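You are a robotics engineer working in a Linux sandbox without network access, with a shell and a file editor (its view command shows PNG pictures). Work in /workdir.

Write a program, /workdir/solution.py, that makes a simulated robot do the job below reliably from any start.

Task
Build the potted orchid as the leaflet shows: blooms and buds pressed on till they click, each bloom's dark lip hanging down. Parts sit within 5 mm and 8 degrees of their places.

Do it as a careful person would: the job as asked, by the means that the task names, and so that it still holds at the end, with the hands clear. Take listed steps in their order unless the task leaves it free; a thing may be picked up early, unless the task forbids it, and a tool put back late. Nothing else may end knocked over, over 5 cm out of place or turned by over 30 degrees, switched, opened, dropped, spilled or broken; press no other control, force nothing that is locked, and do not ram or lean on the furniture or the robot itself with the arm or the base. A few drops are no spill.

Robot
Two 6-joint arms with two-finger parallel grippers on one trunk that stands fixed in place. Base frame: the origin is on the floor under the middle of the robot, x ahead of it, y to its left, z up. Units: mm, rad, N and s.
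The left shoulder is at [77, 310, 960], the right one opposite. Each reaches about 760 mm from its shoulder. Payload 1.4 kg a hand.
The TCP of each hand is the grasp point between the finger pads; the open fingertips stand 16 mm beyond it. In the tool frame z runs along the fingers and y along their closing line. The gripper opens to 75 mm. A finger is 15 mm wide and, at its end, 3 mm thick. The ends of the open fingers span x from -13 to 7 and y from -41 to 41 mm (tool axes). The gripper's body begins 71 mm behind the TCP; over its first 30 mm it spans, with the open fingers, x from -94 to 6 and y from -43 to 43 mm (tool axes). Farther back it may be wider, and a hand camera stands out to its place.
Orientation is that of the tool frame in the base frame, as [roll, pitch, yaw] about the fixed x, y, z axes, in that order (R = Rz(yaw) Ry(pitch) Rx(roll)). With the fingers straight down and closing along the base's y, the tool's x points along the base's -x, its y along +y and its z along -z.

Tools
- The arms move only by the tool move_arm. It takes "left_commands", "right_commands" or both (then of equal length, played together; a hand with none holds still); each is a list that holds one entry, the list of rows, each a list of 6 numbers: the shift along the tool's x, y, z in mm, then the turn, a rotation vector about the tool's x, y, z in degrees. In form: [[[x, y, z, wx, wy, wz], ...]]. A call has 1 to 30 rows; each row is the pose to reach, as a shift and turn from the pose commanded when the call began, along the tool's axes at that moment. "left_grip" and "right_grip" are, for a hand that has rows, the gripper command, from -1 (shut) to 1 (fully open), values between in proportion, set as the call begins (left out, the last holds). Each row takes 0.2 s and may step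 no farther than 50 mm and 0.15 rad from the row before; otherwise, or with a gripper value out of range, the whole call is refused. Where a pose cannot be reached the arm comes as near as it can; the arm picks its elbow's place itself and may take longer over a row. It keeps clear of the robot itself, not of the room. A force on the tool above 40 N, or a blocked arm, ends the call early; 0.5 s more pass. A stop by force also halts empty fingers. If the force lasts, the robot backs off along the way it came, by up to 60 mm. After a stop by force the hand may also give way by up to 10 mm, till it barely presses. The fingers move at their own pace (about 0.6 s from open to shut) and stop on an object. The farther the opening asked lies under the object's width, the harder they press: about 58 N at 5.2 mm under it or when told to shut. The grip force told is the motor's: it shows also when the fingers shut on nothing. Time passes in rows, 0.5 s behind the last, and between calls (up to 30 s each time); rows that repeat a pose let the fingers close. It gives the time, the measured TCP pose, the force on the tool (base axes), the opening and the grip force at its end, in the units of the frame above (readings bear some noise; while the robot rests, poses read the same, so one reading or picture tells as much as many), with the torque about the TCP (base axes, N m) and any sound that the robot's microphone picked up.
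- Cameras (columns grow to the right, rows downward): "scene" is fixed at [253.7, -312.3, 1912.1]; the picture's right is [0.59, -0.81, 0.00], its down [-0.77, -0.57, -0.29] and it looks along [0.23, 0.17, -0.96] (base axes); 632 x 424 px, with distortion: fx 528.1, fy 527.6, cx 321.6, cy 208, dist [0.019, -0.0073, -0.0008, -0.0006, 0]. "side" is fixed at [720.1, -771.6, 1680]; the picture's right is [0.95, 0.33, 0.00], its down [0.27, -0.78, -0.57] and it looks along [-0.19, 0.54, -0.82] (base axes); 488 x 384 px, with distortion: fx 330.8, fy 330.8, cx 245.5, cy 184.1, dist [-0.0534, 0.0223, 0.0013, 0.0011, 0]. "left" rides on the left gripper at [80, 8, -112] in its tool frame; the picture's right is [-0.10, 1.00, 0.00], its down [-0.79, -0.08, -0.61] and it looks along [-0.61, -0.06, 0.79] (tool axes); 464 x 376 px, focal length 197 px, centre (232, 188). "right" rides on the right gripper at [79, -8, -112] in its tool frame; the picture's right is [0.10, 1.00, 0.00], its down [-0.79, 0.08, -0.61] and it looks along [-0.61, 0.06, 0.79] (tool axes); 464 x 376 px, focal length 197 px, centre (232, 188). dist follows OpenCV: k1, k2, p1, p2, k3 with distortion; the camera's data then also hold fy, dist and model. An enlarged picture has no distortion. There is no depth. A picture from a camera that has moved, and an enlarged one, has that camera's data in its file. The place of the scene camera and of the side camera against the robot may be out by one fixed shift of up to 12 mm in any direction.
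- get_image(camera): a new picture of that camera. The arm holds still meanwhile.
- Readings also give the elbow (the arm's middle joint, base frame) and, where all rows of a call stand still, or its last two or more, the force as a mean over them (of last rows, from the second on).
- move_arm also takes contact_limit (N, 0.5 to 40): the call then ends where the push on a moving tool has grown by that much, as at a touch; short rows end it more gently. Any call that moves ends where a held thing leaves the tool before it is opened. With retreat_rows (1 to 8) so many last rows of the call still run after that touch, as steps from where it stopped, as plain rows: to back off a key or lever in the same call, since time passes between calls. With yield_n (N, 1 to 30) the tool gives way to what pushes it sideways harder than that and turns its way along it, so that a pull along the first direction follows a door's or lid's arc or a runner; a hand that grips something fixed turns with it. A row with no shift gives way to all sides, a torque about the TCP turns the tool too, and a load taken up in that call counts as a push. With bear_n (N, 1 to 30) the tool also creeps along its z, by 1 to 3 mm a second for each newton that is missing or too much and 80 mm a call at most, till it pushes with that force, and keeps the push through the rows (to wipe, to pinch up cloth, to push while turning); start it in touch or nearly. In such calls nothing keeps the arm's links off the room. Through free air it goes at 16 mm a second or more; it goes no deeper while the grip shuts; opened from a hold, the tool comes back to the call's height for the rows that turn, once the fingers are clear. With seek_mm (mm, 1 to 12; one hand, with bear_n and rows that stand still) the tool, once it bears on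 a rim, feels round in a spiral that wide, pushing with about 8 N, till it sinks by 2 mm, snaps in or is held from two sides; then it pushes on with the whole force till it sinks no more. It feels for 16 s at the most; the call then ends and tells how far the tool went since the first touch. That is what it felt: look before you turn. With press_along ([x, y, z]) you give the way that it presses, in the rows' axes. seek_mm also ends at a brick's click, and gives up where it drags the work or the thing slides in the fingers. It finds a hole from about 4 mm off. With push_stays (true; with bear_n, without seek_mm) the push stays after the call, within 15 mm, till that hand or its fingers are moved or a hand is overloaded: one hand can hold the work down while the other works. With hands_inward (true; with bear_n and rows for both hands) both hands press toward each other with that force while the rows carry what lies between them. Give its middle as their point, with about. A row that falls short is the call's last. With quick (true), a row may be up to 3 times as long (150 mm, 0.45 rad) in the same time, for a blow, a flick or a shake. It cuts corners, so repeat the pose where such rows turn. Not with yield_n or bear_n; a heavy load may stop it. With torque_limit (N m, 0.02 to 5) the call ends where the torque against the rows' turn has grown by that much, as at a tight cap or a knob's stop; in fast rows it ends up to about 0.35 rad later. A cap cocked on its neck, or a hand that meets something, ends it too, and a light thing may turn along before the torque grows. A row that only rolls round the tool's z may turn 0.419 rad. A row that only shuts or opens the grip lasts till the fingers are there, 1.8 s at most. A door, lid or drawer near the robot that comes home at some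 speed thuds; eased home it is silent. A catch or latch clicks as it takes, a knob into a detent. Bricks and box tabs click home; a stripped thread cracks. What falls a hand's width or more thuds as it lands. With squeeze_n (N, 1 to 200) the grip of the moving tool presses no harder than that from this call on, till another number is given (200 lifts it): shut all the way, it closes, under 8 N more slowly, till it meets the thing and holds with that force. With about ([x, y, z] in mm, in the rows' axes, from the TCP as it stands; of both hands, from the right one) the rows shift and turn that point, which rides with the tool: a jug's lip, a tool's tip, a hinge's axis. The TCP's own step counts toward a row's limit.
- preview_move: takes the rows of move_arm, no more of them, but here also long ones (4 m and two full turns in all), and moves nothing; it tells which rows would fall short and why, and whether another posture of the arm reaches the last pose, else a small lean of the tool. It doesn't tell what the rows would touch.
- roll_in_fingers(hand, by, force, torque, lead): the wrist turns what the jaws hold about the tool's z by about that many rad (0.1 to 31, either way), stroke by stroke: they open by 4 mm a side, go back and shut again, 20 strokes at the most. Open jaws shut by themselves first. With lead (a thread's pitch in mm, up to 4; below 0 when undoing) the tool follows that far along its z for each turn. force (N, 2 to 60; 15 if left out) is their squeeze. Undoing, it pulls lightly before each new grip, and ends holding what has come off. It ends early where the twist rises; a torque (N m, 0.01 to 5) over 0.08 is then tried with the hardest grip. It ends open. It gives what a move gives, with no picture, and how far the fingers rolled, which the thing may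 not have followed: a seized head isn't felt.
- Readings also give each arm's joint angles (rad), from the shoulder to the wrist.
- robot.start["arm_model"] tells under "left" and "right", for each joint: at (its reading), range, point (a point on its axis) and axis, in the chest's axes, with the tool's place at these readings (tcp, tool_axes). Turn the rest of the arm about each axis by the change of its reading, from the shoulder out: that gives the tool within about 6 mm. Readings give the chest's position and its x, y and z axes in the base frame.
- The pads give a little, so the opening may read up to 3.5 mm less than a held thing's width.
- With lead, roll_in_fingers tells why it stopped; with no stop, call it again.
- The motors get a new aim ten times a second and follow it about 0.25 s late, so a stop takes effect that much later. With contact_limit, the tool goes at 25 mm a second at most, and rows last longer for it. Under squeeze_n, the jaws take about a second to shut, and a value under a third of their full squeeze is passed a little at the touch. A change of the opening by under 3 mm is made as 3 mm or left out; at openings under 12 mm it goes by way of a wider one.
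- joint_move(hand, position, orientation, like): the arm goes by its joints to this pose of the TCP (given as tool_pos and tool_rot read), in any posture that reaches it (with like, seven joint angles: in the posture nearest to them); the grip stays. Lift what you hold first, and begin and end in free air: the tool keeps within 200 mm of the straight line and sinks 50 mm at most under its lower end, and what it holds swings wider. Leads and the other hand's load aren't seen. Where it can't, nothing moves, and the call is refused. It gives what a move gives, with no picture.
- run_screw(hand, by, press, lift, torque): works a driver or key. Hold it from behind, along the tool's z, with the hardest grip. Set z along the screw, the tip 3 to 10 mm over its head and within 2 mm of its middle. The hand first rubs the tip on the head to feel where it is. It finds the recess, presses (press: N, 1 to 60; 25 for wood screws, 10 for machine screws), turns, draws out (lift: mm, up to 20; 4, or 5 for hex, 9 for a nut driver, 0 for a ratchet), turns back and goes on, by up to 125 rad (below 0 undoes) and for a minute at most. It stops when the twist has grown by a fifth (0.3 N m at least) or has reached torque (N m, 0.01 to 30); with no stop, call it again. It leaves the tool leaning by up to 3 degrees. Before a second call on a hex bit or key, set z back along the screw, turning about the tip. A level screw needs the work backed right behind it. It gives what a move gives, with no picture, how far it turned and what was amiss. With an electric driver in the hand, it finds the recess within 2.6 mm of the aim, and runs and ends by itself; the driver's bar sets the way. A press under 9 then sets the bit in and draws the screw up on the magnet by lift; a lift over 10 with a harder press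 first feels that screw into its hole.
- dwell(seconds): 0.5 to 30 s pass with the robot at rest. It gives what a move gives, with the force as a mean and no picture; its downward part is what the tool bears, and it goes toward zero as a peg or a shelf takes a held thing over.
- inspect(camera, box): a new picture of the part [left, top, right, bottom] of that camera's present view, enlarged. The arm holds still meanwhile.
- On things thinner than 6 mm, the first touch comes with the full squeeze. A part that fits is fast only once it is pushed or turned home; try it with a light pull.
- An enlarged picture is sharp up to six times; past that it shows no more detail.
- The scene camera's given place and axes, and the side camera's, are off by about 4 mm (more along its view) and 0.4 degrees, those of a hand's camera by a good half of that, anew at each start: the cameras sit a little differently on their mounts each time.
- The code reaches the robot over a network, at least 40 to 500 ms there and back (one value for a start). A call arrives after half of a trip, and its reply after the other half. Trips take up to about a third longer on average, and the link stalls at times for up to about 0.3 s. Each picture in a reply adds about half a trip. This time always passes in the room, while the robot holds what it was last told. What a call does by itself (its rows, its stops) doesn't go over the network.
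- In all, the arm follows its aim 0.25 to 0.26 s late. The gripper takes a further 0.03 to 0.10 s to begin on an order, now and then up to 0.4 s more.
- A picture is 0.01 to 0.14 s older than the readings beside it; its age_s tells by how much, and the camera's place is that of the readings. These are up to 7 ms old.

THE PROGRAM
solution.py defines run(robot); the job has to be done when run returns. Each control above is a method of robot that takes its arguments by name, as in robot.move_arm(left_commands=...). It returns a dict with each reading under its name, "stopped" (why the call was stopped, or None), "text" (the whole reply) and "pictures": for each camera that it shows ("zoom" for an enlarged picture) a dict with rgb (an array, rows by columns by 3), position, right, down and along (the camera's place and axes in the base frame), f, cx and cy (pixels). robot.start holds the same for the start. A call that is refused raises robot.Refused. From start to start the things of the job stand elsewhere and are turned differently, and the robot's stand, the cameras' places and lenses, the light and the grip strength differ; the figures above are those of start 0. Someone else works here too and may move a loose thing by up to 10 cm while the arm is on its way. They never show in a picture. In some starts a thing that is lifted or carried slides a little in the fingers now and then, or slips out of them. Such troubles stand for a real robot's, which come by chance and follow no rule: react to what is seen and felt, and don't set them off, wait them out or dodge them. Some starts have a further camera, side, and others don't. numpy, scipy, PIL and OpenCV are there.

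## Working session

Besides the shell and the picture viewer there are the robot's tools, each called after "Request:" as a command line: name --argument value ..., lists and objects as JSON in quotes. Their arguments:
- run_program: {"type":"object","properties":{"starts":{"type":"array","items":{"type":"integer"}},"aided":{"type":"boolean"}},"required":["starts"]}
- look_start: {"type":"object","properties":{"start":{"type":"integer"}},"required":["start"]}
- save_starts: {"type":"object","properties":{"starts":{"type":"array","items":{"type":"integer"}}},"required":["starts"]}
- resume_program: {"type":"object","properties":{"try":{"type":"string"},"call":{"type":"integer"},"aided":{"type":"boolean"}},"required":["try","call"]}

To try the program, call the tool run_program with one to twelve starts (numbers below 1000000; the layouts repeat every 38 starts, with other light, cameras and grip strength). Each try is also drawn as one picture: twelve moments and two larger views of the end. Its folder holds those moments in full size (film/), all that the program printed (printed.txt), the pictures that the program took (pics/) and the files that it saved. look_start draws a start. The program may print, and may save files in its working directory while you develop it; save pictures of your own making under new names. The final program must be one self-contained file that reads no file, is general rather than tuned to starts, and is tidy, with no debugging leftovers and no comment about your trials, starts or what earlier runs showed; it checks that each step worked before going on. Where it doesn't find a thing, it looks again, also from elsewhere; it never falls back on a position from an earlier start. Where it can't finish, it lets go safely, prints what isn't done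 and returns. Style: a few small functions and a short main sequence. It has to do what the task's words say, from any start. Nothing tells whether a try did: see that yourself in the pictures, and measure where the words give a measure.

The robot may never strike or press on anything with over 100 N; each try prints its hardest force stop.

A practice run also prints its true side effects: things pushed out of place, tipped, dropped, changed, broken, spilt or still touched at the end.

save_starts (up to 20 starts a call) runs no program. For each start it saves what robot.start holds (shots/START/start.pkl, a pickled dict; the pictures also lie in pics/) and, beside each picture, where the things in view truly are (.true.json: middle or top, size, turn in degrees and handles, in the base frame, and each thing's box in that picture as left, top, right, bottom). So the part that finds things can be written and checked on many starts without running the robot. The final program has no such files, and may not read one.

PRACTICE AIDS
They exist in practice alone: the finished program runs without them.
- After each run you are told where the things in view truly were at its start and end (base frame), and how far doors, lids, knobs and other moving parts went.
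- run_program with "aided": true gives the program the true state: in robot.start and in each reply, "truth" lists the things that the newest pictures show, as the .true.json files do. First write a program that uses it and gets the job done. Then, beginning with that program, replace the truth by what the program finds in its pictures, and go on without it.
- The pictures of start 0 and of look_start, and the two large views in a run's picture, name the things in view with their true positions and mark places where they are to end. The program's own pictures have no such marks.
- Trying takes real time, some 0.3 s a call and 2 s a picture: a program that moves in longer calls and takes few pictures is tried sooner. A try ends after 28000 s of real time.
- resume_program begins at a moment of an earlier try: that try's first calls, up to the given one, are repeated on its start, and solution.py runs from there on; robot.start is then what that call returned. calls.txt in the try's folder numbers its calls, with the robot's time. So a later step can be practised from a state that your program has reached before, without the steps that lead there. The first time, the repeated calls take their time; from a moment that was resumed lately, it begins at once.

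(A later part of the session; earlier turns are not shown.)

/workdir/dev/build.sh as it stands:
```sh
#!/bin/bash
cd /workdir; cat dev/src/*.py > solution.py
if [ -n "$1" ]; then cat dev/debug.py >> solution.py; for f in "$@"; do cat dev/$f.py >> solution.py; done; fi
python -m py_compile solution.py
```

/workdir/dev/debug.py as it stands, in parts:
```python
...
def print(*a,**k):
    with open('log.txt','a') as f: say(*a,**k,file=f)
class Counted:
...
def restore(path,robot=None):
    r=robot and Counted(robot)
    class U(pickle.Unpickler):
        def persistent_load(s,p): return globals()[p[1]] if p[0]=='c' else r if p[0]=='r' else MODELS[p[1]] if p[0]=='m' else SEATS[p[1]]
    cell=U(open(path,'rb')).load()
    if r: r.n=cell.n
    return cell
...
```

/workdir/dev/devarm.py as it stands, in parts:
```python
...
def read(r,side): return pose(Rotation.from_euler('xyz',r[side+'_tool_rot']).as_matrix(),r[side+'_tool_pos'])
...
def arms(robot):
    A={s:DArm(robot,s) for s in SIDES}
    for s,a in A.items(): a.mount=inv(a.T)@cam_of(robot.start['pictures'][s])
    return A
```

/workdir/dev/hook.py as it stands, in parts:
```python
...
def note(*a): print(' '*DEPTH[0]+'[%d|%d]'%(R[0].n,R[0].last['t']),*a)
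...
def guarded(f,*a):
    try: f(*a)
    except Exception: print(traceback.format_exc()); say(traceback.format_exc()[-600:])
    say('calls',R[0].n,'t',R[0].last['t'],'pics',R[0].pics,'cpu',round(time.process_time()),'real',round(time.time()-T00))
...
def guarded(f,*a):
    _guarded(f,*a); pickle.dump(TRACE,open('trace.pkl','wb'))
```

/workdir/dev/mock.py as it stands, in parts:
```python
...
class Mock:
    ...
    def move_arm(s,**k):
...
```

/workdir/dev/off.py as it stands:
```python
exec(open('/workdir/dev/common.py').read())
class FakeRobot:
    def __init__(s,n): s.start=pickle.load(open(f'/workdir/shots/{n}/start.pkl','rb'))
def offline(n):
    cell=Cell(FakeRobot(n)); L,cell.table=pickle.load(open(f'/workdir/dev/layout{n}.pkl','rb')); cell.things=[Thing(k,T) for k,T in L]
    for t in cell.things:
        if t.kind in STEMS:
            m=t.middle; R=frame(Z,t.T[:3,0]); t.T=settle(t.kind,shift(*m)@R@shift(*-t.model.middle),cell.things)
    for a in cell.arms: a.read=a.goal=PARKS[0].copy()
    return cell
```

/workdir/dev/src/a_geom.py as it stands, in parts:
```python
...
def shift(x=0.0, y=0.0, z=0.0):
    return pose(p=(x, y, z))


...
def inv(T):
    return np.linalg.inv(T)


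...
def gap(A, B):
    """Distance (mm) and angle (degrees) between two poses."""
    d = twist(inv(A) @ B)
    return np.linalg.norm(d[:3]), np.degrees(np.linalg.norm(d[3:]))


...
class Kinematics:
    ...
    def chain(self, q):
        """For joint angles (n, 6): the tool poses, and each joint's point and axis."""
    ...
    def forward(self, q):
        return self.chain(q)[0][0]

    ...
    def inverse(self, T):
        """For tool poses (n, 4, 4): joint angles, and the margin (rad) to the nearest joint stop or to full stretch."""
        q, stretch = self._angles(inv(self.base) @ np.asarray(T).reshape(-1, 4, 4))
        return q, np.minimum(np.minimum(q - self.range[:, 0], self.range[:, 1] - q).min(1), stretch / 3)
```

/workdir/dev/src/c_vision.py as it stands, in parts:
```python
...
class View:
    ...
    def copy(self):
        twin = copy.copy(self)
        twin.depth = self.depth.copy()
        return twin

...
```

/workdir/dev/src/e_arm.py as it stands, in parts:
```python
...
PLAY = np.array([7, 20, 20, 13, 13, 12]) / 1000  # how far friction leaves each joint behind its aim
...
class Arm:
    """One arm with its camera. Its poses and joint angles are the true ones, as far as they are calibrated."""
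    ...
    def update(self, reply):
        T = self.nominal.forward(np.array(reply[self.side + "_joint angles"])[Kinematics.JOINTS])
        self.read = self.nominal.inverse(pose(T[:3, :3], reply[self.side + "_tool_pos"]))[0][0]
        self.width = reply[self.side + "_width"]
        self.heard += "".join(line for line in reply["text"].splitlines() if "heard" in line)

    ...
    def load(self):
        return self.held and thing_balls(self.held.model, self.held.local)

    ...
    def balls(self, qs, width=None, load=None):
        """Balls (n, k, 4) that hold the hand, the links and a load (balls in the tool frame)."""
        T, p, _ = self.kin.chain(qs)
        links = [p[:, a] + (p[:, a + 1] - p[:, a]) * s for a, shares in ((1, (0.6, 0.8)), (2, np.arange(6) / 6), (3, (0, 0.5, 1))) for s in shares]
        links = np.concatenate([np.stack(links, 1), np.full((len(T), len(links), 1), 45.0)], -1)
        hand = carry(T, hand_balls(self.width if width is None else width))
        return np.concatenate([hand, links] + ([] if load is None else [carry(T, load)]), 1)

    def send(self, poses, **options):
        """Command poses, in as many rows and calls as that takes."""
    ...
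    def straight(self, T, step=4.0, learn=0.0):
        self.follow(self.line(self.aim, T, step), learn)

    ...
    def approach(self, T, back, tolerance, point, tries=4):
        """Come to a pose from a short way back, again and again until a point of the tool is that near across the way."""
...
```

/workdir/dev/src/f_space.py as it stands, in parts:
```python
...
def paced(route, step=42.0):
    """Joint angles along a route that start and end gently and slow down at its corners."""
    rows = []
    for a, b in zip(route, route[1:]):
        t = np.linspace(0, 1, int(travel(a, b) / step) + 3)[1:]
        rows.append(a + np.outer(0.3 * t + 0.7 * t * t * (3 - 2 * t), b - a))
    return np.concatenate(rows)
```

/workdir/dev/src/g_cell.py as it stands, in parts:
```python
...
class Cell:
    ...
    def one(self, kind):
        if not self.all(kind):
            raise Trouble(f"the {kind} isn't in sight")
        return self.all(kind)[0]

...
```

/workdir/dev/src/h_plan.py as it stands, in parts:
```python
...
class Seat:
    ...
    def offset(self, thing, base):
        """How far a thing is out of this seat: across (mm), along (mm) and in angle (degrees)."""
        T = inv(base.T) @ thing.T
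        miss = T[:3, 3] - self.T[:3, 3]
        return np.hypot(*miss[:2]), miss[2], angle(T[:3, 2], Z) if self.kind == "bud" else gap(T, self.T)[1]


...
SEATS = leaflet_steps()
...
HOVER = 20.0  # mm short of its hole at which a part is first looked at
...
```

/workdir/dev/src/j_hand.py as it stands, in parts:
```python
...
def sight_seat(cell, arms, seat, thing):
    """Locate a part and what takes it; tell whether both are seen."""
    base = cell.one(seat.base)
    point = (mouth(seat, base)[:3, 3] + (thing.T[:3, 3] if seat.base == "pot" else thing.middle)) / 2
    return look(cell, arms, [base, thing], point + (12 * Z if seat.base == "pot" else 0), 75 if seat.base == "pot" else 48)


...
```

```bash
cd /workdir; cat > dev/x7.py <<'E'


def resync(arm):
    T=arm.nominal.forward(arm.read); before=arm.read
    r=arm.robot.joint_move(hand=arm.side,position=T[:3,3].tolist(),orientation=Rotation.from_matrix(T[:3,:3]).as_euler('xyz').tolist(),like=arm.robot.last[arm.side+'_joint angles'])
    arm.update(r); arm.command=T; arm.goal=before; arm.way=np.zeros(6); note('resync moved',(arm.read-before)*1000)
def seek(arm,way,mm,force,rows=3):
    T0=arm.T
    r=arm.robot.move_arm(**{arm.side+'_commands':[[[0]*6]*rows]},bear_n=force,seek_mm=mm,press_along=(way@arm.T[:3,:3]).tolist())
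    arm.update(r); note('seek',r['stopped'],'moved',arm.T[:3,3]-T0[:3,3],'%.1f deg'%gap(T0,arm.T)[1],'F',r[arm.side+'_contact_force'])
def work_in(cell,arms,seat,variant):
    arm,thing,base=arms[0],arms[0].held,cell.one(seat.base); rng=np.random.default_rng(0)
    for trial,off in enumerate([(0,0),(2,0),(0,2),(-2,-2),(3,3),(0,-3)]):
        way=base.T[:3,2]
        for k in range(1+(trial==0)):
            sight_seat(cell,arms,seat,thing); seat.offset(thing,base)
            arm.approach(shift(*off,0)@shift(*way*(seat.depth+6))@base.T@variant@inv(thing.local),10*way,1.0,thing.local[:3,3],3)
        sight_seat(cell,arms,seat,thing); seat.offset(thing,base)
        seek(arm,-way,4,10)
        sight_seat(cell,arms,seat,thing); seat.offset(thing,base)
        resync(arm)
        sight_seat(cell,arms,seat,thing); a=seat.offset(thing,base)[1]
        arm.straight(shift(*way*(seat.depth+HOVER-a))@arm.aim)
        note('cmd-read',(arm.nominal.inverse(arm.command)[0][0]-arm.read)*1000,'way',arm.way)
    raise RuntimeError('end')
def run(robot):
    cell=restore('/workdir/runs/026_start6/c_build_step00.pkl',robot)
    guarded(build_step,cell,SEATS[0])
E
dev/build.sh hook x7
```

```text
(no output)
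```

Request:
resume_program --try "026_start6" --call 136

```text
start 6: the program ran to its end; ended at 555 s after 101 calls; force stops 0; side effects: orchid leaf1 is still touched; picture: runs/027_start6/film.png
truly, at the start (base frame, mm): orchid pot middle [588.0, -50.0, 779.0], turned -90.0 degrees; long orchid leaf middle [362.0, -94.0, 750.0], turned 178.0 degrees; long orchid leaf middle [412.0, 57.0, 770.0], turned 3.0 degrees; short orchid leaf middle [474.0, -27.0, 749.0], turned -37.0 degrees; short orchid leaf middle [609.0, -158.0, 749.0], turned -19.0 degrees; tall flower spike middle [573.0, 249.0, 759.0], turned -41.0 degrees; short flower spike middle [564.0, -380.0, 756.0], turned 91.0 degrees; orchid bloom middle [525.0, 46.0, 749.0], turned 109.0 degrees; orchid bloom middle [467.0, 132.0, 757.0], turned -51.0 degrees; orchid bloom middle [322.0, 197.0, 749.0], turned 178.0 degrees; orchid bloom middle [462.0, 206.0, 757.0], turned -36.0 degrees; orchid bloom middle [384.0, 275.0, 757.0], turned -76.0 degrees; orchid bloom middle [457.0, 280.0, 757.0], turned -131.0 degrees; orchid bud middle [492.0, 429.0, 747.0], turned -142.0 degrees; orchid bloom middle [409.0, -539.0, 749.0], turned -130.0 degrees; orchid bloom middle [327.0, -252.0, 749.0], turned 20.0 degrees
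truly, at the end (base frame, mm): orchid pot middle [548.0, -64.0, 779.0], turned -90.0 degrees; long orchid leaf middle [362.0, -93.0, 750.0], turned 179.0 degrees; long orchid leaf middle [548.0, 27.0, 865.0], turned 91.0 degrees; short orchid leaf middle [446.0, 4.0, 749.0], turned -41.0 degrees; short orchid leaf middle [609.0, -158.0, 749.0], turned -19.0 degrees; tall flower spike middle [573.0, 249.0, 759.0], turned -41.0 degrees; short flower spike middle [564.0, -380.0, 756.0], turned 91.0 degrees; orchid bloom middle [420.0, 498.0, 749.0], turned -51.0 degrees; orchid bloom middle [467.0, 132.0, 757.0], turned -51.0 degrees; orchid bloom middle [322.0, 197.0, 749.0], turned 178.0 degrees; orchid bloom middle [462.0, 206.0, 757.0], turned -36.0 degrees; orchid bloom middle [384.0, 275.0, 757.0], turned -76.0 degrees; orchid bloom middle [457.0, 280.0, 757.0], turned -131.0 degrees; orchid bud middle [492.0, 429.0, 747.0], turned -142.0 degrees; orchid bloom middle [409.0, -539.0, 749.0], turned -130.0 degrees; orchid bloom middle [327.0, -252.0, 749.0], turned 20.0 degrees
Traceback (most recent call last):
  File "solution.py", line 2328, in guarded
    try: f(*a)
         ~^^^^
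  File "solution.py", line 2280, in g
    r=f(*a,**k)
  File "solution.py", line 2147, in build_step
    arms = put_in(cell, fetch(cell, seat.kind, seat_station(cell.table, seat, cell.plant)), seat)
  File "solution.py", line 2280, in g
    r=f(*a,**k)
  File "solution.py", line 2075, in put_in
    work_in(cell, arms, seat, variant)
    ~~~~~~~^^^^^^^^^^^^^^^^^^^^^^^^^^^
  File "solution.py", line 2376, in work_in
    raise RuntimeError('end')
RuntimeError: end

calls 237 t 555.4 pics 53 cpu 7 real 421
```

```bash
cd /workdir; awk '/put_in/{f=1} f' runs/027_start6/log.txt | grep -v "locate True" | sed 's/^ *//' | cut -c1-330 | head -75
```

```text
[149|371] put_in right #0 long leaf
[150|376] watch left 0.6
[151|381] -> True cpu 0.2
[153|381]    offset 1.3 40.9 3.7deg [ 1.3  0.2 40.9  1.2 -0.2 -3.5]
[156|389] approach right  miss [2.  1.2 4.7] 0.3deg F [15.0, 5.0, 1.2]
[158|389]    offset 3.7 30.6 1.6deg [ 3.5 -1.1 30.6 -0.3  0.9  1.3]
[161|396] approach right  miss [-1.6  0.1 -1.6] 0.4deg F [12.5, 5.3, 0.2]
[163|396]    offset 1.1 27.9 0.6deg [-0.2 -1.  27.9  0.4  0.1 -0.4]
[164] TXT the right tool went since the first touch: [0.2, 1.7, -0.4]
[164|417] seek None moved [ -2.5    4.92 -12.66] 11.1 deg F [-3.6, -2.4, 10.3]
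[166|417]    offset 11.2 23.6 11.1deg [  4.7 -10.2  23.6  -9.8  -5.2  -0.1]
[167|418] resync moved [-1.1  -7.29  4.86 -5.02  0.07 -0.5 ]
[169|418]    offset 11.3 23.4 11.2deg [  4.8 -10.2  23.4  -9.8  -5.5   0.7]
[170|421] cmd-read [ -3.24 -30.72 -19.74  11.11   9.3   10.44] way [ 0. -1. -1.  1.  0.  0.]
[172|421]    offset 10.7 40.4 11.9deg [  3.3 -10.2  40.4 -10.5  -5.6   0.6]
[175|429] approach right  miss [-0.2 -1.8 -0.7] 0.3deg F [1.7, -0.8, 2.5]
[177|429]    offset 4.3 28.7 1.3deg [-3.8 -2.  28.7  0.4 -0.  -1.2]
[178] TXT the right tool went since the first touch: [-0.3, 1.0, -1.2]
[178|448] seek None moved [ -2.08   0.97 -12.16] 5.9 deg F [-10.7, -4.0, 8.4]
[180|448]    offset 4.9 23.0 5.3deg [-0.1 -4.9 23.  -4.2 -2.8 -1.6]
[181|450] resync moved [-1.26 -4.29 -2.72  2.57 -4.26 -1.07]
[183|450]    offset 5.0 22.0 5.7deg [ 0.2 -5.  22.  -4.2 -3.8 -0.7]
[184|453] cmd-read [  0.5  -30.84 -21.7   12.95   2.38   2.24] way [ 0. -1. -1.  1.  0.  0.]
[186|453]    offset 6.1 43.0 6.4deg [ 1.  -6.  43.  -4.6 -4.4 -0.4]
[187|456] approach right  miss [-0.2  0.4 -1.7] 0.3deg F [-4.5, -2.2, 1.9]
[189|456]    offset 2.8 28.1 0.1deg [ 2.7  0.8 28.1 -0.1  0.  -0.1]
[190] TXT the right tool went since the first touch: [0.3, 1.3, -0.6]
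[190|475] seek None moved [ 0.29  0.72 -9.99] 5.4 deg F [-8.3, -3.1, 9.4]
[192|475]    offset 7.3 23.3 4.6deg [ 6.8 -2.8 23.3 -3.6 -2.8 -0.4]
[193|477] resync moved [-0.59 -7.82  4.44 -1.02 -4.86 -0.81]
[195|477]    offset 6.7 22.3 5.0deg [ 6.4 -2.  22.3 -3.3 -3.6  0.6]
[196|480] cmd-read [  0.94 -33.17 -22.47  12.5    3.35   3.23] way [ 0. -1. -1.  1.  0.  0.]
[198|480]    offset 9.5 45.1 5.7deg [ 8.1 -5.  45.1 -4.  -4.   0.7]
[200|485] approach right  miss [-0.2 -0.9  1.3] 0.3deg F [-2.3, -1.7, 1.9]
[202|485]    offset 3.8 32.3 0.8deg [-3.5  1.2 32.3 -0.2  0.1 -0.7]
[203] TXT the right tool went since the first touch: [-0.7, 2.8, -22.3]
[203] TXT stopped in row 3 (right hand): it sank and bears again, or is held from two sides; the commanded pose is now the measured one
[203|495] seek stopped in row 3 (right hand): it sank and bears again, or is held from two sides; the commanded pose is now the measured one moved [  0.51   3.56 -31.89] 2.2 deg F [-2.1, -0.8, 1.4]
[205|495]    offset 1.3 -0.2 3.2deg [-1.2 -0.5 -0.2 -0.7  1.2 -2.9]
[206|496] resync moved [-0.55  0.05 -0.4  -0.01  2.19 -0.25]
[208|496]    offset 1.3 -0.6 2.9deg [-1.2 -0.6 -0.6 -0.6  0.9 -2.7]
[209|500] cmd-read [  1.39 -36.75 -11.48   7.38  -0.97  -0.05] way [ 0. -1. -1.  1.  0.  0.]
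[211|500]    offset 3.4 47.2 3.5deg [ 1.2 -3.2 47.2 -1.3  0.6 -3.2]
[214|508] approach right  miss [-0.3  0.  -0.3] 0.4deg F [0.3, -1.4, 2.7]
[216|508]    offset 3.0 29.4 0.4deg [ 2.4 -1.9 29.4  0.1 -0.3  0.2]
[217] TXT the right tool went since the first touch: [-0.3, 1.1, -0.8]
[217|527] seek None moved [ -2.12   0.68 -12.28] 6.7 deg F [-8.0, -3.9, 9.6]
[219|527]    offset 8.4 23.3 6.9deg [ 7.1 -4.4 23.3 -4.6 -5.  -0.4]
[220|529] resync moved [-1.57 -5.93  0.98  0.7  -5.36 -0.25]
[222|529]    offset 8.6 22.0 7.4deg [ 7.1 -4.7 22.  -4.5 -5.8  0.4]
[223|532] cmd-read [  1.32 -39.61  -7.63   3.51   3.86   1.4 ] way [ 0. -1. -1.  1.  0.  0.]
[225|532]    offset 10.0 42.3 7.5deg [ 8.  -6.1 42.3 -4.9 -5.6  0.6]
[228|540] approach right  miss [-0.   0.5  3.8] 0.3deg F [-0.2, -1.3, 2.7]
[230|540]    offset 3.0 34.4 0.4deg [-2.9 -0.6 34.4 -0.3 -0.1 -0.2]
[231] TXT the right tool went since the first touch: [-0.3, 4.6, -22.4]
[231] TXT stopped in row 3 (right hand): it sank and bears again, or is held from two sides; the commanded pose is now the measured one
[231|549] seek stopped in row 3 (right hand): it sank and bears again, or is held from two sides; the commanded pose is now the measured one moved [ -1.19   4.56 -34.5 ] 1.4 deg F [-1.9, -0.6, 1.2]
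[233|549]    offset 1.6 -0.3 3.8deg [-1.5 -0.1 -0.3  0.4  3.4 -1.7]
[234|551] resync moved [-0.82 -0.07  0.52  0.24  0.64 -2.36]
[236|551]    offset 1.8 -0.6 3.8deg [-1.8 -0.  -0.6  0.6  3.3 -1.9]
[237|555] cmd-read [  1.08 -31.18 -27.57  18.28  -0.42   2.06] way [ 0. -1. -1.  1.  0.  0.]
Traceback (most recent call last):
File "solution.py", line 2328, in guarded
try: f(*a)
~^^^^
File "solution.py", line 2280, in g
r=f(*a,**k)
File "solution.py", line 2147, in build_step
arms = put_in(cell, fetch(cell, seat.kind, seat_station(cell.table, seat, cell.plant)), seat)
File "solution.py", line 2280, in g
r=f(*a,**k)
File "solution.py", line 2075, in put_in
work_in(cell, arms, seat, variant)
~~~~~~~^^^^^^^^^^^^^^^^^^^^^^^^^^^
File "solution.py", line 2376, in work_in
```

```bash
cd /workdir; cat > dev/an4.py <<'E'
import pickle,numpy as np,glob,sys
np.set_printoptions(precision=1,suppress=True,linewidth=200)
for f in sorted(glob.glob('runs/02[6-9]*/trace.pkl')):
    T=pickle.load(open(f,'rb'))
    for side in 'left','right':
        t=[x for x in T if x[1]==side]; D=[];S=[];M=[]
        for a,b in zip(t,t[1:]):
            if 6<len(a[2])<12 and 6<len(b[2])<12:
                sa,sb=a[2][-2]-a[2][-3],b[2][-2]-b[2][-3]
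                if np.abs(sa-sb).max()<1e-3 and np.abs(sa).max()<0.015 and np.abs(a[3]-b[3]).max()<0.08:
                    D.append(((a[2][-1]-a[3])-(b[2][-1]-b[3]))*1000/2**.5); S.append(sa*1000); M.append((b[2][-1]-b[3])*1000*np.sign(sb))
        if len(D)>2:
            D=np.array(D); print(f[5:15],side,len(D),'sd',np.sqrt((D**2).mean(0)),'med',np.median(np.abs(D),0)*1.48,'step',np.abs(S).mean(0),'lag',np.mean(M,0))
E
python dev/an4.py; ls runs | head -40 | tr '\n' ' '; head -50 dev/e3.py
```

```text
026_start2 left 4 sd [2.7 2.6 3.4 4.7 3.6 1.3] med [2.6 4.  2.7 6.4 4.5 1.1] step [2.1 9.1 2.  8.7 1.8 2. ] lag [ 9.4 16.3 15.8 15.4  6.8 11.8]
026_start2 right 9 sd [3.2 2.3 4.7 4.8 3.3 3.6] med [3.6 3.2 4.2 5.3 3.2 4.8] step [2.2 5.1 1.9 6.5 2.  2.4] lag [ 42.7  98.6  10.6 119.8  25.6  49.7]
026_start3 right 9 sd [1.  1.8 4.7 3.3 1.8 2.6] med [1.1 1.6 2.4 2.7 2.2 1.9] step [2.3 4.  3.5 7.9 1.9 2.7] lag [ 6.4 21.8 10.1 11.6 13.8  9.4]
026_start6 right 77 sd [2.  4.5 8.  7.4 5.1 3.6] med [1.6 3.7 6.8 7.1 4.2 3.4] step [2.6 2.7 5.7 8.1 2.6 2.6] lag [-13.1 -37.2  97.8  57.1  48.9  -7.1]
026_start7 left 8 sd [2.2 3.4 5.5 6.9 1.7 2.3] med [1.8 1.5 5.7 6.1 2.3 2.7] step [2.5 3.3 4.3 7.4 2.5 2.5] lag [ 6.7 17.7 18.4 18.4 14.3 10.1]
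026_start7 right 26 sd [2.1 2.5 4.2 8.8 2.6 5.3] med [1.1 2.1 5.4 9.4 2.5 5.6] step [3.  6.3 2.2 7.8 2.8 2.9] lag [ 6.3 19.8  7.5  5.6 15.3  5.8]
027_start6 right 12 sd [0.8 5.3 7.  6.1 1.4 2.3] med [1.  7.4 8.  5.9 1.4 2.1] step [2.7 3.  8.4 9.4 2.6 2.7] lag [ 9.2 33.6 29.8 20.6  6.9  1.8]
002_start0 003_start0 004_start0 004_start5 005_start0 006_start5 007_start5 008_start1 008_start2 009_start2 010_start2 010_start5 011_start2 011_start5 012_start2 012_start5 013_start0 013_start1 013_start10 013_start2 013_start3 013_start4 013_start6 013_start7 013_start8 013_start9 014_start2 014_start5 015_start5 016_start0 016_start2 016_start5 016_start7 017_start5 018_start5 019_start5 020_start5 021_start5 022_start5 023_start0 def run(robot):
    A=arms(robot); L,R=A['left'],A['right']; log=[]
    L.go(toolpose([300,300,980],0,90),grip=1)
    # leaflet
    for y,z in ((120,950),(0,950),(-100,950),(-100,800),(20,800)):
        P=[620+(z-740)*0.55,y,z]
        T=toolpose([500,y-30,z+110],15,50)
        if R.ok(T): R.go(T); R.shoot(P,90,log,'leaflet')
    R.go(toolpose([300,-300,980],0,90))
    rng=np.random.default_rng(1); P=np.array([470,34,815])
    for a in (L,R):
        n=0
        while n<24:
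            T=toolpose(P+rng.uniform(-15,15,3),rng.uniform(-70,70),rng.uniform(35,115),rng.uniform(50,130),rng.uniform(-110,110))
            if not a.ok(T) or apply(T,[80,0,-112])[2]<880 or T[2,3]<865: continue
            a.over(T,z=900); a.shoot(P,75,log,'pot'); n+=1
        a.over(toolpose([300,300 if a is L else -300,980],0,90))
    pickle.dump(log,open('log.pkl','wb'))
```

```bash
cd /workdir; for f in e1 e2 e4 e5 e6 e7 x1; do echo "## $f $(wc -l < dev/$f.py)"; head -c 900 dev/$f.py; echo; done; for r in 003_start0 004_start0 005_start0 006_start5 010_start2 011_start2 012_start2; do echo "# $r"; head -c 700 runs/$r/printed.txt; done
```

```text
## e1 20
def run(robot):
    rng=np.random.default_rng(0)
    L=[]
    for side,y in (('right',-250),('left',250)):
        a=Arm(robot,side); K=Kin(robot.start,side)
        T0=pose(frame([0,0,-1],[-1,0,0]),[450,y,920])
        a.jm(T0); q0,_=K.ik(T0,K.at)
        def rec(tag,qc,r): L.append((side,tag,qc.copy(),r['t'],np.array(r[side+'_joint angles'])[J],read(r,side),r[side+'_contact_force'],r[side+'_torque']))
        rec('jm',q0,a.r)
        rec('dw',q0,robot.dwell(seconds=1))
        # staircase in all joints
        qc=q0.copy()
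        for d in [0.004]*14+[-0.004]*24+[0.012]*8:
            qc=qc+d
            rec('st',qc,a.go(K.fk(qc)))
        for i in range(12):
            qc=q0+rng.normal(size=6)*0.1
            rec('rnd',qc,a.go(K.fk(qc)))
            for k in range(3): rec('dw',qc,robot.dwell(seconds=0.5))
    pickle.dump((robot.start['arm_model'],robot.start['chest position'],L),open
## e2 34
def run(robot):
    A={s:Arm(robot,s) for s in ('left','right')}
    def look(side,P,az,el,d,half,roll=0):
        # tool z points at azimuth az, elevation el below the horizon; object d mm beyond the TCP; camera on the low side
        a=A[side]; az=np.radians(az); el=np.radians(el)
        z=np.array([np.cos(az)*np.cos(el),np.sin(az)*np.cos(el),-np.sin(el)])
        x=np.array([-np.cos(az)*np.sin(el),-np.sin(az)*np.sin(el),-np.cos(el)])
        R=frame(z,x)@rv([0,0,np.radians(roll)])
        T=pose(R,np.array(P)-z*d)
        try:
            U=a.cmd.copy(); U[2,3]=max(U[2,3],900); a.go(U)
            U=T.copy(); U[2,3]=max(U[2,3],900); a.go(U); a.go(T)
        except robot.Refused as e: print(e); return
        robot.dwell(seconds=0.5)
        print(side,P,a.T[:3,3]-T[:3,3],a.r['text'].split('\n')[-1])
        shoot(robot,side,P,half)
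    look('right',[437,-374,757],0,90,40,45)
    loo
## e4 32
def run(robot):
    A=arms(robot); log=[]; rng=np.random.default_rng(2)
    truth=robot.start['truth']
    for s in SIDES: A[s].go(toolpose([250,400 if s=='left' else -400,1000],0,90))
    seen={}; todo=[]
    for t in truth:
        key=(t['name'],t['tilt'])
        if 'pot' in t['name'] or key in seen: continue
        seen[key]=1; todo.append(t)
    for t in todo:
        half=max(t['size'])*0.6+8
        for cam in ('scene','side'):
            p=robot.start['pictures'][cam]; c=apply(inv(cam_of(p)),t['centre']); u=p['cx']+p['f']*c[0]/c[2]; v=p['cy']+p['f']*c[1]/c[2]; h=max(33,half*p['f']/c[2])
            H,W=p['rgb'].shape[:2]
            if h<u<W-h and h<v<H-h:
                log.append(dict(tag=t,side=cam,pic=robot.inspect(camera=cam,box=[int(u-h),int(v-h),int(u+h),int(v+h)])['pictures']['zoom']))
    for s in SIDES:
      a=A[s]
      for t in todo:
        P=np.array(t['centre'
## e5 16
def run(robot):
    A=arms(robot); L=[]
    a=A['right']; T0=toolpose([450,-200,950],10,30)
    r=robot.joint_move(hand='right',position=T0[:3,3].tolist(),orientation=Rotation.from_matrix(T0[:3,:3]).as_euler('xyz').tolist()); a.cmd=T0
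    qc=a.K.inverse(T0)[0][0]
    def step(tag,qc,hold=1):
        r=a.rows([a.K.forward(qc)]*hold); L.append((tag,qc.copy(),r['t'],a.K.inverse(a.T)[0][0],np.array(r['right_joint angles'])[[0,1,3,4,5,6]]))
    b=np.array([8,22,20,13,10,12])*1e-3
    for sg in (1,-1):
        qc=qc+sg*2*b; step('pre',qc,3)
        for i in range(50): qc=qc+sg*0.001; step('all',qc)
    for j in range(6):
        e=np.eye(6)[j]
        qc=qc+e*2*b; step('pre',qc,3)
        for i in range(25): qc=qc+e*0.001; step(f'j{j}',qc)
    pickle.dump(L,open('log.pkl','wb'))

## e6 39
def run(robot):
    A=arms(robot); L=[]; log=[]
    rng=np.random.default_rng(0)
    a=A['right']; b=A['left']
    def jm(a,T):
        if a.ok(T): a.go(T)
        else: print('no',a.side,a.K.inverse(T))
    jm(b,toolpose([450,330,1150],0,-10))
    T0=toolpose([480,-150,1150],10,-10); jm(a,T0)
    for g in (1,0,-0.7,-1):
        for h in (a,b):
            h.rows([h.cmd]*4,grip=g); w=h.r[h.side+'_width']
            for sg in ((1,-1) if g>-0.5 else (0,)):
                h.shoot(apply(h.T,[0,sg*w/2,0]),22,log,('own',g,sg))
            log.append(dict(tag=('full',g),side=h.side,pic=robot.get_image(camera=h.side)['pictures'][h.side],T=h.T,width=w))
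    # side views of the right gripper
    P=np.array([520,0,1120.])
    for g in (-1,1):
      for roll,az in ((0,10),(-90,10),(90,10),(0,50)):
        a.rows([a.cmd],grip=g)
        jm(a,toolpose(P,az,0,roll=roll)); a.rows([a.cmd]*3)
        jm
## e7 9
def run(robot):
    A=arms(robot); out={}
    for a in A.values():
        a.go(shift(z=60)@a.cmd,hold=0)
        a.go(a.K.forward(np.array([-0.6,-0.9,2.3,1.1,1.57,0])))
    h,w=robot.start['pictures']['scene']['rgb'].shape[:2]
    out['tiles']=[robot.inspect(camera='scene',box=[round(i*w/3),round(j*h/3),round((i+1)*w/3),round((j+1)*h/3)])['pictures']['zoom'] for j in range(3) for i in range(3)]
    out['scene']=robot.get_image(camera='scene')['pictures']['scene']; out['read']={k:v for k,v in a.r.items() if k!='pictures'}
    pickle.dump(out,open('log.pkl','wb'))

## x1 14
_fit=fit; FITS=[]
def fit(estimates,*a):
    r=_fit(estimates,*a)
    if ON[0]: save_fit(r,'fit%03d'%len(FITS)); FITS.append(round(r[0].share,2))
    return r
ON=[0]
def run(robot):
    robot=Counted(robot); cell=Cell(robot)
    take_stock(cell); print({k:n-len(cell.all(k)) for k,n in COUNTS.items() if len(cell.all(k))<n}); checkpoint(cell,'stock')
    seen=cell.pot.T; ON[0]=1
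    S,F,res=calibrate(cell); print(np.array(FITS))
    print('pot',seen[:3,3],cell.pot.T[:3,3],np.degrees(np.arctan2(cell.pot.T[1,0],cell.pot.T[0,0])),'rms',res.fun[45:].std(),'trunk',res.x[38]*1.72,res.nfev)
    for a in cell.arms: print(np.degrees(a.offsets),np.degrees(a.backlash),twist(inv(a.given_mount)@a.mount)*[1,1,1,57,57,57],a.play*1e3,a.sag*1e3)
    checkpoint(cell,'calibrated',(S,F,seen))

# 003_start0
----- move 0.53 [] ['stopped', 'text', 't', 'chest position', 'chest axes', 'pictures']
t: 0.9
left_tool_pos: [271.7, 454.0, 982.6]
left_tool_rot: [3.14, -0.009, -3.133]
left_contact_force: [-0.1, 0.1, -0.1]
left_torque: [-0.02, -0.01, -0.03]
left_width: 74.9
left_grasp_force: 0.0
left_joint angles: [-0.539, 0.105, 0.0, 1.705, 1.337, 1.576, -0.531]
left_elbow: [101.1, 324.9, 1223.0]
right_tool_pos: [296.5, -155.7, 1003.5]
right_tool_rot: [3.124, 0.016, -3.134]
right_contact_force: [-3.4, -2.1, -4.1]
right_torque: [0.01, -0.05, 0.02]
right_width: 74.9
right_grasp_force: 0.1
right_joint angles: [0.471, 0.15, 0.0, 1.569, 1.401, 1.562, 0.464]
right_elbow: [113.0, -273.1, 1221.2]
right joints all# 004_start0
# 005_start0
right [437, -374, 757] [-4.4  0.3  6.6] chest axes: [[1.0, 0.0, 0.0], [0.0, 1.0, 0.0], [0.0, 0.0, 1.0]]
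right [437, -374, 757] [ 8.169 -2.6    9.585] chest axes: [[1.0, 0.0, 0.0], [0.0, 1.0, 0.0], [0.0, 0.0, 1.0]]
right [422, -152, 775] [ 1.1  1.3 -3.5] chest axes: [[1.0, 0.0, -0.0001], [0.0, 1.0, 0.0], [0.0001, 0.0, 1.0]]
right [491, -18, 762] [-2.6  0.1 14.9] chest axes: [[1.0, 0.0, -0.0001], [0.0, 1.0, 0.0], [0.0001, 0.0, 1.0]]
right [491, -18, 762] [ 2.   0.  23.1] chest axes: [[1.0, 0.0, -0.0001], [0.0, 1.0, 0.0], [0.0001, 0.0, 1.0]]
right [639, -36, 819] [-146.5   13.5   14. ] chest axes: [[1.0, 0.0, 0.0], [0.0, 1.0, 0.0], [0.0, 0.0, 1.0]]
right [639, -36, 819] [-133.055   -7.589   -7.# 006_start5
[[  -0.095   -0.787   -0.61    81.071]
 [   0.995   -0.075   -0.059    7.058]
 [   0.001   -0.613    0.79  -111.327]
 [   0.       0.       0.       1.   ]] [[   0.099   -0.787   -0.609   80.009]
 [   0.995    0.079    0.06    -7.742]
 [   0.001   -0.612    0.791 -111.991]
 [   0.       0.       0.       1.   ]]
True
True
True
False
True
False
Traceback (most recent call last):
  File "solution.py", line 212, in run
    T=toolpose(P,10,50,150); print(R.ok(T)); R.go(T); R.shoot(P# 010_start2
Traceback (most recent call last):
  File "solution.py", line 218, in run
    jm(a,toolpose(P,az,0,roll=roll)); a.rows([a.cmd]*3)
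    ~~^^^^^^^^^^^^^^^^^^^^^^^^^^^^^^
  File "solution.py", line 204, in jm
    a.r=robot.joint_move(hand=a.side,position=T[:3,3].tolist(),orientatio# 011_start2
Traceback (most recent call last):
  File "solution.py", line 233, in run
    rec('dither',qd,[qd+band*amp*(-1)**k for k,amp in enumerate(np.linspace(2.5,0.5,12))]+[qd]*2)
    ~~~^^^^^^^^^^^^^^^^^^^^^^^^^^^^^^^^^^^^^^^^^^^^^^^^^^^^^^^^^^^^^^^^^^^^^^^^^^^^^^^^^^^^^^^^^^
  File "solution.py", line 227, in rec
    r=a.rows(list(K.chain(np.array(qs))[0])); L.append((tag,qd,np.array(r['right_joint angles'])[[0,1,3,4,5,6]],a.T,r['t']))
  File "solution.py", line 157, in rows
    s.r=s# 012_start2
```

```bash
cd /workdir; cat > dev/x8.py <<'E'


def run(robot):
    robot=Counted(robot); arm=Arm(robot,'right'); rng=np.random.default_rng(0); L=[]
    def go(tag,qs):
        before=arm.read; arm.send(arm.nominal.chain(np.array(qs))[0]); L.append((tag,np.array(qs),before,arm.read,robot.last['t']))
    for ip,q0 in enumerate(([0.0,0.75,0.8,0.9,1.0,-1.0],[0.3,0.25,1.3,0.7,1.6,0.2])):
        q0=np.array(q0); go(('go',ip),paced([arm.nominal.inverse(arm.command)[0][0],q0])); print(arm.T[:3,3]); q=q0.copy()
        for k in range(8):
            sg=rng.choice([-1,1],6) if k%2==0 else -sg
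            q=q+sg*2.2*PLAY; go(('pre',ip),[q,q])
            for i in range(10):
                q=q+sg*rng.uniform(0.002,0.03,6)*rng.choice([0.4,1]); go(('step',ip),[q]*(1+i%2))
        for i in range(60):
            sg=np.sign(q0-arm.read+rng.normal(size=6)*0.03); c=arm.read.copy()
            go(('pulse',ip),[c,c+sg*(PLAY*rng.uniform(1,2.2,6)+rng.uniform(0,0.01,6)),c])
        d=np.array([2.6,2.7,7,-8,2.6,2.6])*1e-3
        for name,steps in ('ramp4',[1]*4),('ramp2',[2]*2),('ramp1',[4]),('slow',[.4]*10),('big',[4,4]):
            for i in range(10):
                s=np.sign(d); a=q0-d*sum(steps); go(('back',ip),[a-s*PLAY,a-s*PLAY])
                go((name,ip),[a+s*PLAY]+[a+s*PLAY+d*k for k in np.cumsum(steps)]+[q0+s*PLAY])
        for name,amps in ('dith',np.linspace(2,0.7,10)),('dith2',np.repeat(np.linspace(1.8,0.7,8),2)):
            for i in range(10):
                go(('back',ip),[q0+rng.normal(size=6)*0.03]*2)
                go((name,ip),[q0+PLAY*a*(-1)**(k//(1+(name=='dith2'))) for k,a in enumerate(amps)]+[q0])
    pickle.dump(L,open('k.pkl','wb'))
E
dev/build.sh x8; python - <<'E'
exec(open('/workdir/dev/off.py').read())
c=offline(2); a=c.arms[1]
for q in ([0.0,0.75,0.8,0.9,1.0,-1.0],[0.3,0.25,1.3,0.7,1.6,0.2]):
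    print(a.nominal.forward(np.array(q))[:3,2:].T, a.balls(np.array(q))[0][:,:3].min(0), a.balls(np.array(q))[0][:,:3].max(0))
E
```

```text
[[   0.54    0.54   -0.65]
 [ 634.35 -241.3  1022.95]] [ 187.9  -373.16  998.77] [ 674.8  -193.94 1218.29]
[[   0.75    0.2    -0.63]
 [ 525.91 -151.77 1096.31]] [ 116.45 -282.48 1078.95] [ 544.27 -110.58 1280.92]
```

Request:
run_program --starts '[2,3,6,7]'

```text
start 2: the program ran to its end; ended at 815 s after 578 calls; force stops 0; side effects: none; picture: runs/028_start2/film.png
truly, at the start (base frame, mm): orchid pot middle [480.0, -4.0, 779.0], turned 84.0 degrees; long orchid leaf middle [379.0, -69.0, 755.0], turned -109.0 degrees; long orchid leaf middle [378.0, 88.0, 770.0], turned -1.0 degrees; short orchid leaf middle [356.0, 20.0, 770.0], turned -1.0 degrees; short orchid leaf middle [289.0, -121.0, 762.0], turned 4.0 degrees; tall flower spike middle [622.0, 333.0, 759.0], turned -36.0 degrees; short flower spike middle [503.0, -347.0, 759.0], turned -105.0 degrees; orchid bloom middle [291.0, 170.0, 749.0], turned 78.0 degrees; orchid bloom middle [410.0, 182.0, 757.0], turned -57.0 degrees; orchid bloom middle [310.0, 267.0, 750.0], turned -179.0 degrees; orchid bloom middle [549.0, 116.0, 749.0], turned 162.0 degrees; orchid bloom middle [341.0, 332.0, 757.0], turned -82.0 degrees; orchid bloom middle [415.0, 330.0, 757.0], turned -137.0 degrees; orchid bud middle [273.0, 430.0, 747.0], turned -141.0 degrees; orchid bloom middle [341.0, -187.0, 757.0], turned -98.0 degrees; orchid bloom middle [298.0, -341.0, 749.0], turned -100.0 degrees
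truly, at the end (base frame, mm): orchid pot middle [480.0, -4.0, 779.0], turned 84.0 degrees; long orchid leaf middle [379.0, -69.0, 755.0], turned -109.0 degrees; long orchid leaf middle [378.0, 88.0, 770.0], turned -1.0 degrees; short orchid leaf middle [356.0, 20.0, 770.0], turned -1.0 degrees; short orchid leaf middle [289.0, -121.0, 762.0], turned 4.0 degrees; tall flower spike middle [622.0, 333.0, 759.0], turned -36.0 degrees; short flower spike middle [503.0, -347.0, 759.0], turned -105.0 degrees; orchid bloom middle [291.0, 170.0, 749.0], turned 78.0 degrees; orchid bloom middle [410.0, 182.0, 757.0], turned -57.0 degrees; orchid bloom middle [310.0, 267.0, 750.0], turned -179.0 degrees; orchid bloom middle [549.0, 116.0, 749.0], turned 162.0 degrees; orchid bloom middle [341.0, 332.0, 757.0], turned -82.0 degrees; orchid bloom middle [415.0, 330.0, 757.0], turned -137.0 degrees; orchid bud middle [273.0, 430.0, 747.0], turned -141.0 degrees; orchid bloom middle [341.0, -187.0, 757.0], turned -98.0 degrees; orchid bloom middle [298.0, -341.0, 749.0], turned -100.0 degrees

start 3: the program ran to its end; ended at 951 s after 578 calls; force stops 0; side effects: none; picture: runs/028_start3/film.png
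truly, at the start (base frame, mm): orchid pot middle [581.0, -97.0, 779.0], turned -49.0 degrees; long orchid leaf middle [433.0, -87.0, 770.0], turned -4.0 degrees; long orchid leaf middle [320.0, -103.0, 750.0], turned 82.0 degrees; short orchid leaf middle [501.0, 28.0, 749.0], turned 120.0 degrees; short orchid leaf middle [408.0, -153.0, 770.0], turned -4.0 degrees; tall flower spike middle [573.0, 249.0, 759.0], turned -41.0 degrees; short flower spike middle [569.0, -331.0, 759.0], turned -139.0 degrees; orchid bloom middle [399.0, 180.0, 757.0], turned -90.0 degrees; orchid bloom middle [583.0, 34.0, 749.0], turned -9.0 degrees; orchid bloom middle [328.0, 214.0, 749.0], turned 177.0 degrees; orchid bloom middle [679.0, 40.0, 749.0], turned 26.0 degrees; orchid bloom middle [385.0, 377.0, 757.0], turned -146.0 degrees; orchid bloom middle [473.0, 328.0, 757.0], turned -135.0 degrees; orchid bud middle [403.0, 231.0, 755.0], turned 7.0 degrees; orchid bloom middle [511.0, -572.0, 749.0], turned -152.0 degrees; orchid bloom middle [333.0, -483.0, 749.0], turned 83.0 degrees
truly, at the end (base frame, mm): orchid pot middle [581.0, -97.0, 779.0], turned -49.0 degrees; long orchid leaf middle [433.0, -87.0, 770.0], turned -4.0 degrees; long orchid leaf middle [320.0, -103.0, 750.0], turned 82.0 degrees; short orchid leaf middle [501.0, 28.0, 749.0], turned 120.0 degrees; short orchid leaf middle [408.0, -153.0, 770.0], turned -4.0 degrees; tall flower spike middle [573.0, 249.0, 759.0], turned -41.0 degrees; short flower spike middle [569.0, -331.0, 759.0], turned -139.0 degrees; orchid bloom middle [399.0, 180.0, 757.0], turned -90.0 degrees; orchid bloom middle [583.0, 34.0, 749.0], turned -9.0 degrees; orchid bloom middle [328.0, 214.0, 749.0], turned 177.0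 degrees; orchid bloom middle [679.0, 40.0, 749.0], turned 26.0 degrees; orchid bloom middle [385.0, 377.0, 757.0], turned -146.0 degrees; orchid bloom middle [473.0, 328.0, 757.0], turned -135.0 degrees; orchid bud middle [403.0, 231.0, 755.0], turned 7.0 degrees; orchid bloom middle [511.0, -572.0, 749.0], turned -152.0 degrees; orchid bloom middle [333.0, -483.0, 749.0], turned 83.0 degrees

start 6: the program ran to its end; ended at 896 s after 578 calls; force stops 0; side effects: none; picture: runs/028_start6/film.png
truly, at the start (base frame, mm): orchid pot middle [588.0, -50.0, 779.0], turned -90.0 degrees; long orchid leaf middle [362.0, -94.0, 750.0], turned 178.0 degrees; long orchid leaf middle [412.0, 57.0, 770.0], turned 3.0 degrees; short orchid leaf middle [474.0, -27.0, 749.0], turned -37.0 degrees; short orchid leaf middle [609.0, -158.0, 749.0], turned -19.0 degrees; tall flower spike middle [573.0, 249.0, 759.0], turned -41.0 degrees; short flower spike middle [564.0, -380.0, 756.0], turned 91.0 degrees; orchid bloom middle [525.0, 46.0, 749.0], turned 109.0 degrees; orchid bloom middle [467.0, 132.0, 757.0], turned -51.0 degrees; orchid bloom middle [322.0, 197.0, 749.0], turned 178.0 degrees; orchid bloom middle [462.0, 206.0, 757.0], turned -36.0 degrees; orchid bloom middle [384.0, 275.0, 757.0], turned -76.0 degrees; orchid bloom middle [457.0, 280.0, 757.0], turned -131.0 degrees; orchid bud middle [492.0, 429.0, 747.0], turned -142.0 degrees; orchid bloom middle [409.0, -539.0, 749.0], turned -130.0 degrees; orchid bloom middle [327.0, -252.0, 749.0], turned 20.0 degrees
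truly, at the end (base frame, mm): orchid pot middle [588.0, -50.0, 779.0], turned -90.0 degrees; long orchid leaf middle [362.0, -94.0, 750.0], turned 178.0 degrees; long orchid leaf middle [412.0, 57.0, 770.0], turned 3.0 degrees; short orchid leaf middle [474.0, -27.0, 749.0], turned -37.0 degrees; short orchid leaf middle [609.0, -158.0, 749.0], turned -19.0 degrees; tall flower spike middle [573.0, 249.0, 759.0], turned -41.0 degrees; short flower spike middle [564.0, -380.0, 756.0], turned 91.0 degrees; orchid bloom middle [525.0, 46.0, 749.0], turned 109.0 degrees; orchid bloom middle [467.0, 132.0, 757.0], turned -51.0 degrees; orchid bloom middle [322.0, 197.0, 749.0], turned 178.0 degrees; orchid bloom middle [462.0, 206.0, 757.0], turned -36.0 degrees; orchid bloom middle [384.0, 275.0, 757.0], turned -76.0 degrees; orchid bloom middle [457.0, 280.0, 757.0], turned -131.0 degrees; orchid bud middle [492.0, 429.0, 747.0], turned -142.0 degrees; orchid bloom middle [409.0, -539.0, 749.0], turned -130.0 degrees; orchid bloom middle [327.0, -252.0, 749.0], turned 20.0 degrees

start 7: the program ran to its end; ended at 930 s after 578 calls; force stops 0; side effects: none; picture: runs/028_start7/film.png
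truly, at the start (base frame, mm): orchid pot middle [573.0, -51.0, 779.0], turned -1.0 degrees; long orchid leaf middle [375.0, -34.0, 770.0], turned 0.0 degrees; long orchid leaf middle [273.0, 46.0, 750.0], turned 93.0 degrees; short orchid leaf middle [530.0, 123.0, 749.0], turned 109.0 degrees; short orchid leaf middle [368.0, 58.0, 762.0], turned 132.0 degrees; tall flower spike middle [597.0, 342.0, 759.0], turned -45.0 degrees; short flower spike middle [451.0, -404.0, 756.0], turned -179.0 degrees; orchid bloom middle [483.0, 8.0, 749.0], turned 92.0 degrees; orchid bloom middle [370.0, 540.0, 749.0], turned -64.0 degrees; orchid bloom middle [315.0, 176.0, 750.0], turned 114.0 degrees; orchid bloom middle [411.0, 266.0, 757.0], turned -39.0 degrees; orchid bloom middle [256.0, 338.0, 749.0], turned -29.0 degrees; orchid bloom middle [410.0, 340.0, 757.0], turned -134.0 degrees; orchid bud middle [326.0, 323.0, 755.0], turned -103.0 degrees; orchid bloom middle [275.0, -184.0, 749.0], turned 175.0 degrees; orchid bloom middle [461.0, -102.0, 749.0], turned -72.0 degrees
truly, at the end (base frame, mm): orchid pot middle [573.0, -51.0, 779.0], turned -1.0 degrees; long orchid leaf middle [375.0, -34.0, 770.0], turned 0.0 degrees; long orchid leaf middle [273.0, 46.0, 750.0], turned 93.0 degrees; short orchid leaf middle [530.0, 123.0, 749.0], turned 109.0 degrees; short orchid leaf middle [368.0, 58.0, 762.0], turned 132.0 degrees; tall flower spike middle [597.0, 342.0, 759.0], turned -45.0 degrees; short flower spike middle [451.0, -404.0, 756.0], turned -179.0 degrees; orchid bloom middle [483.0, 8.0, 749.0], turned 92.0 degrees; orchid bloom middle [370.0, 540.0, 749.0], turned -64.0 degrees; orchid bloom middle [315.0, 176.0, 750.0], turned 114.0 degrees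; orchid bloom middle [411.0, 266.0, 757.0], turned -39.0 degrees; orchid bloom middle [256.0, 338.0, 749.0], turned -29.0 degrees; orchid bloom middle [410.0, 340.0, 757.0], turned -134.0 degrees; orchid bud middle [326.0, 323.0, 755.0], turned -103.0 degrees; orchid bloom middle [275.0, -184.0, 749.0], turned 175.0 degrees; orchid bloom middle [461.0, -102.0, 749.0], turned -72.0 degrees
```

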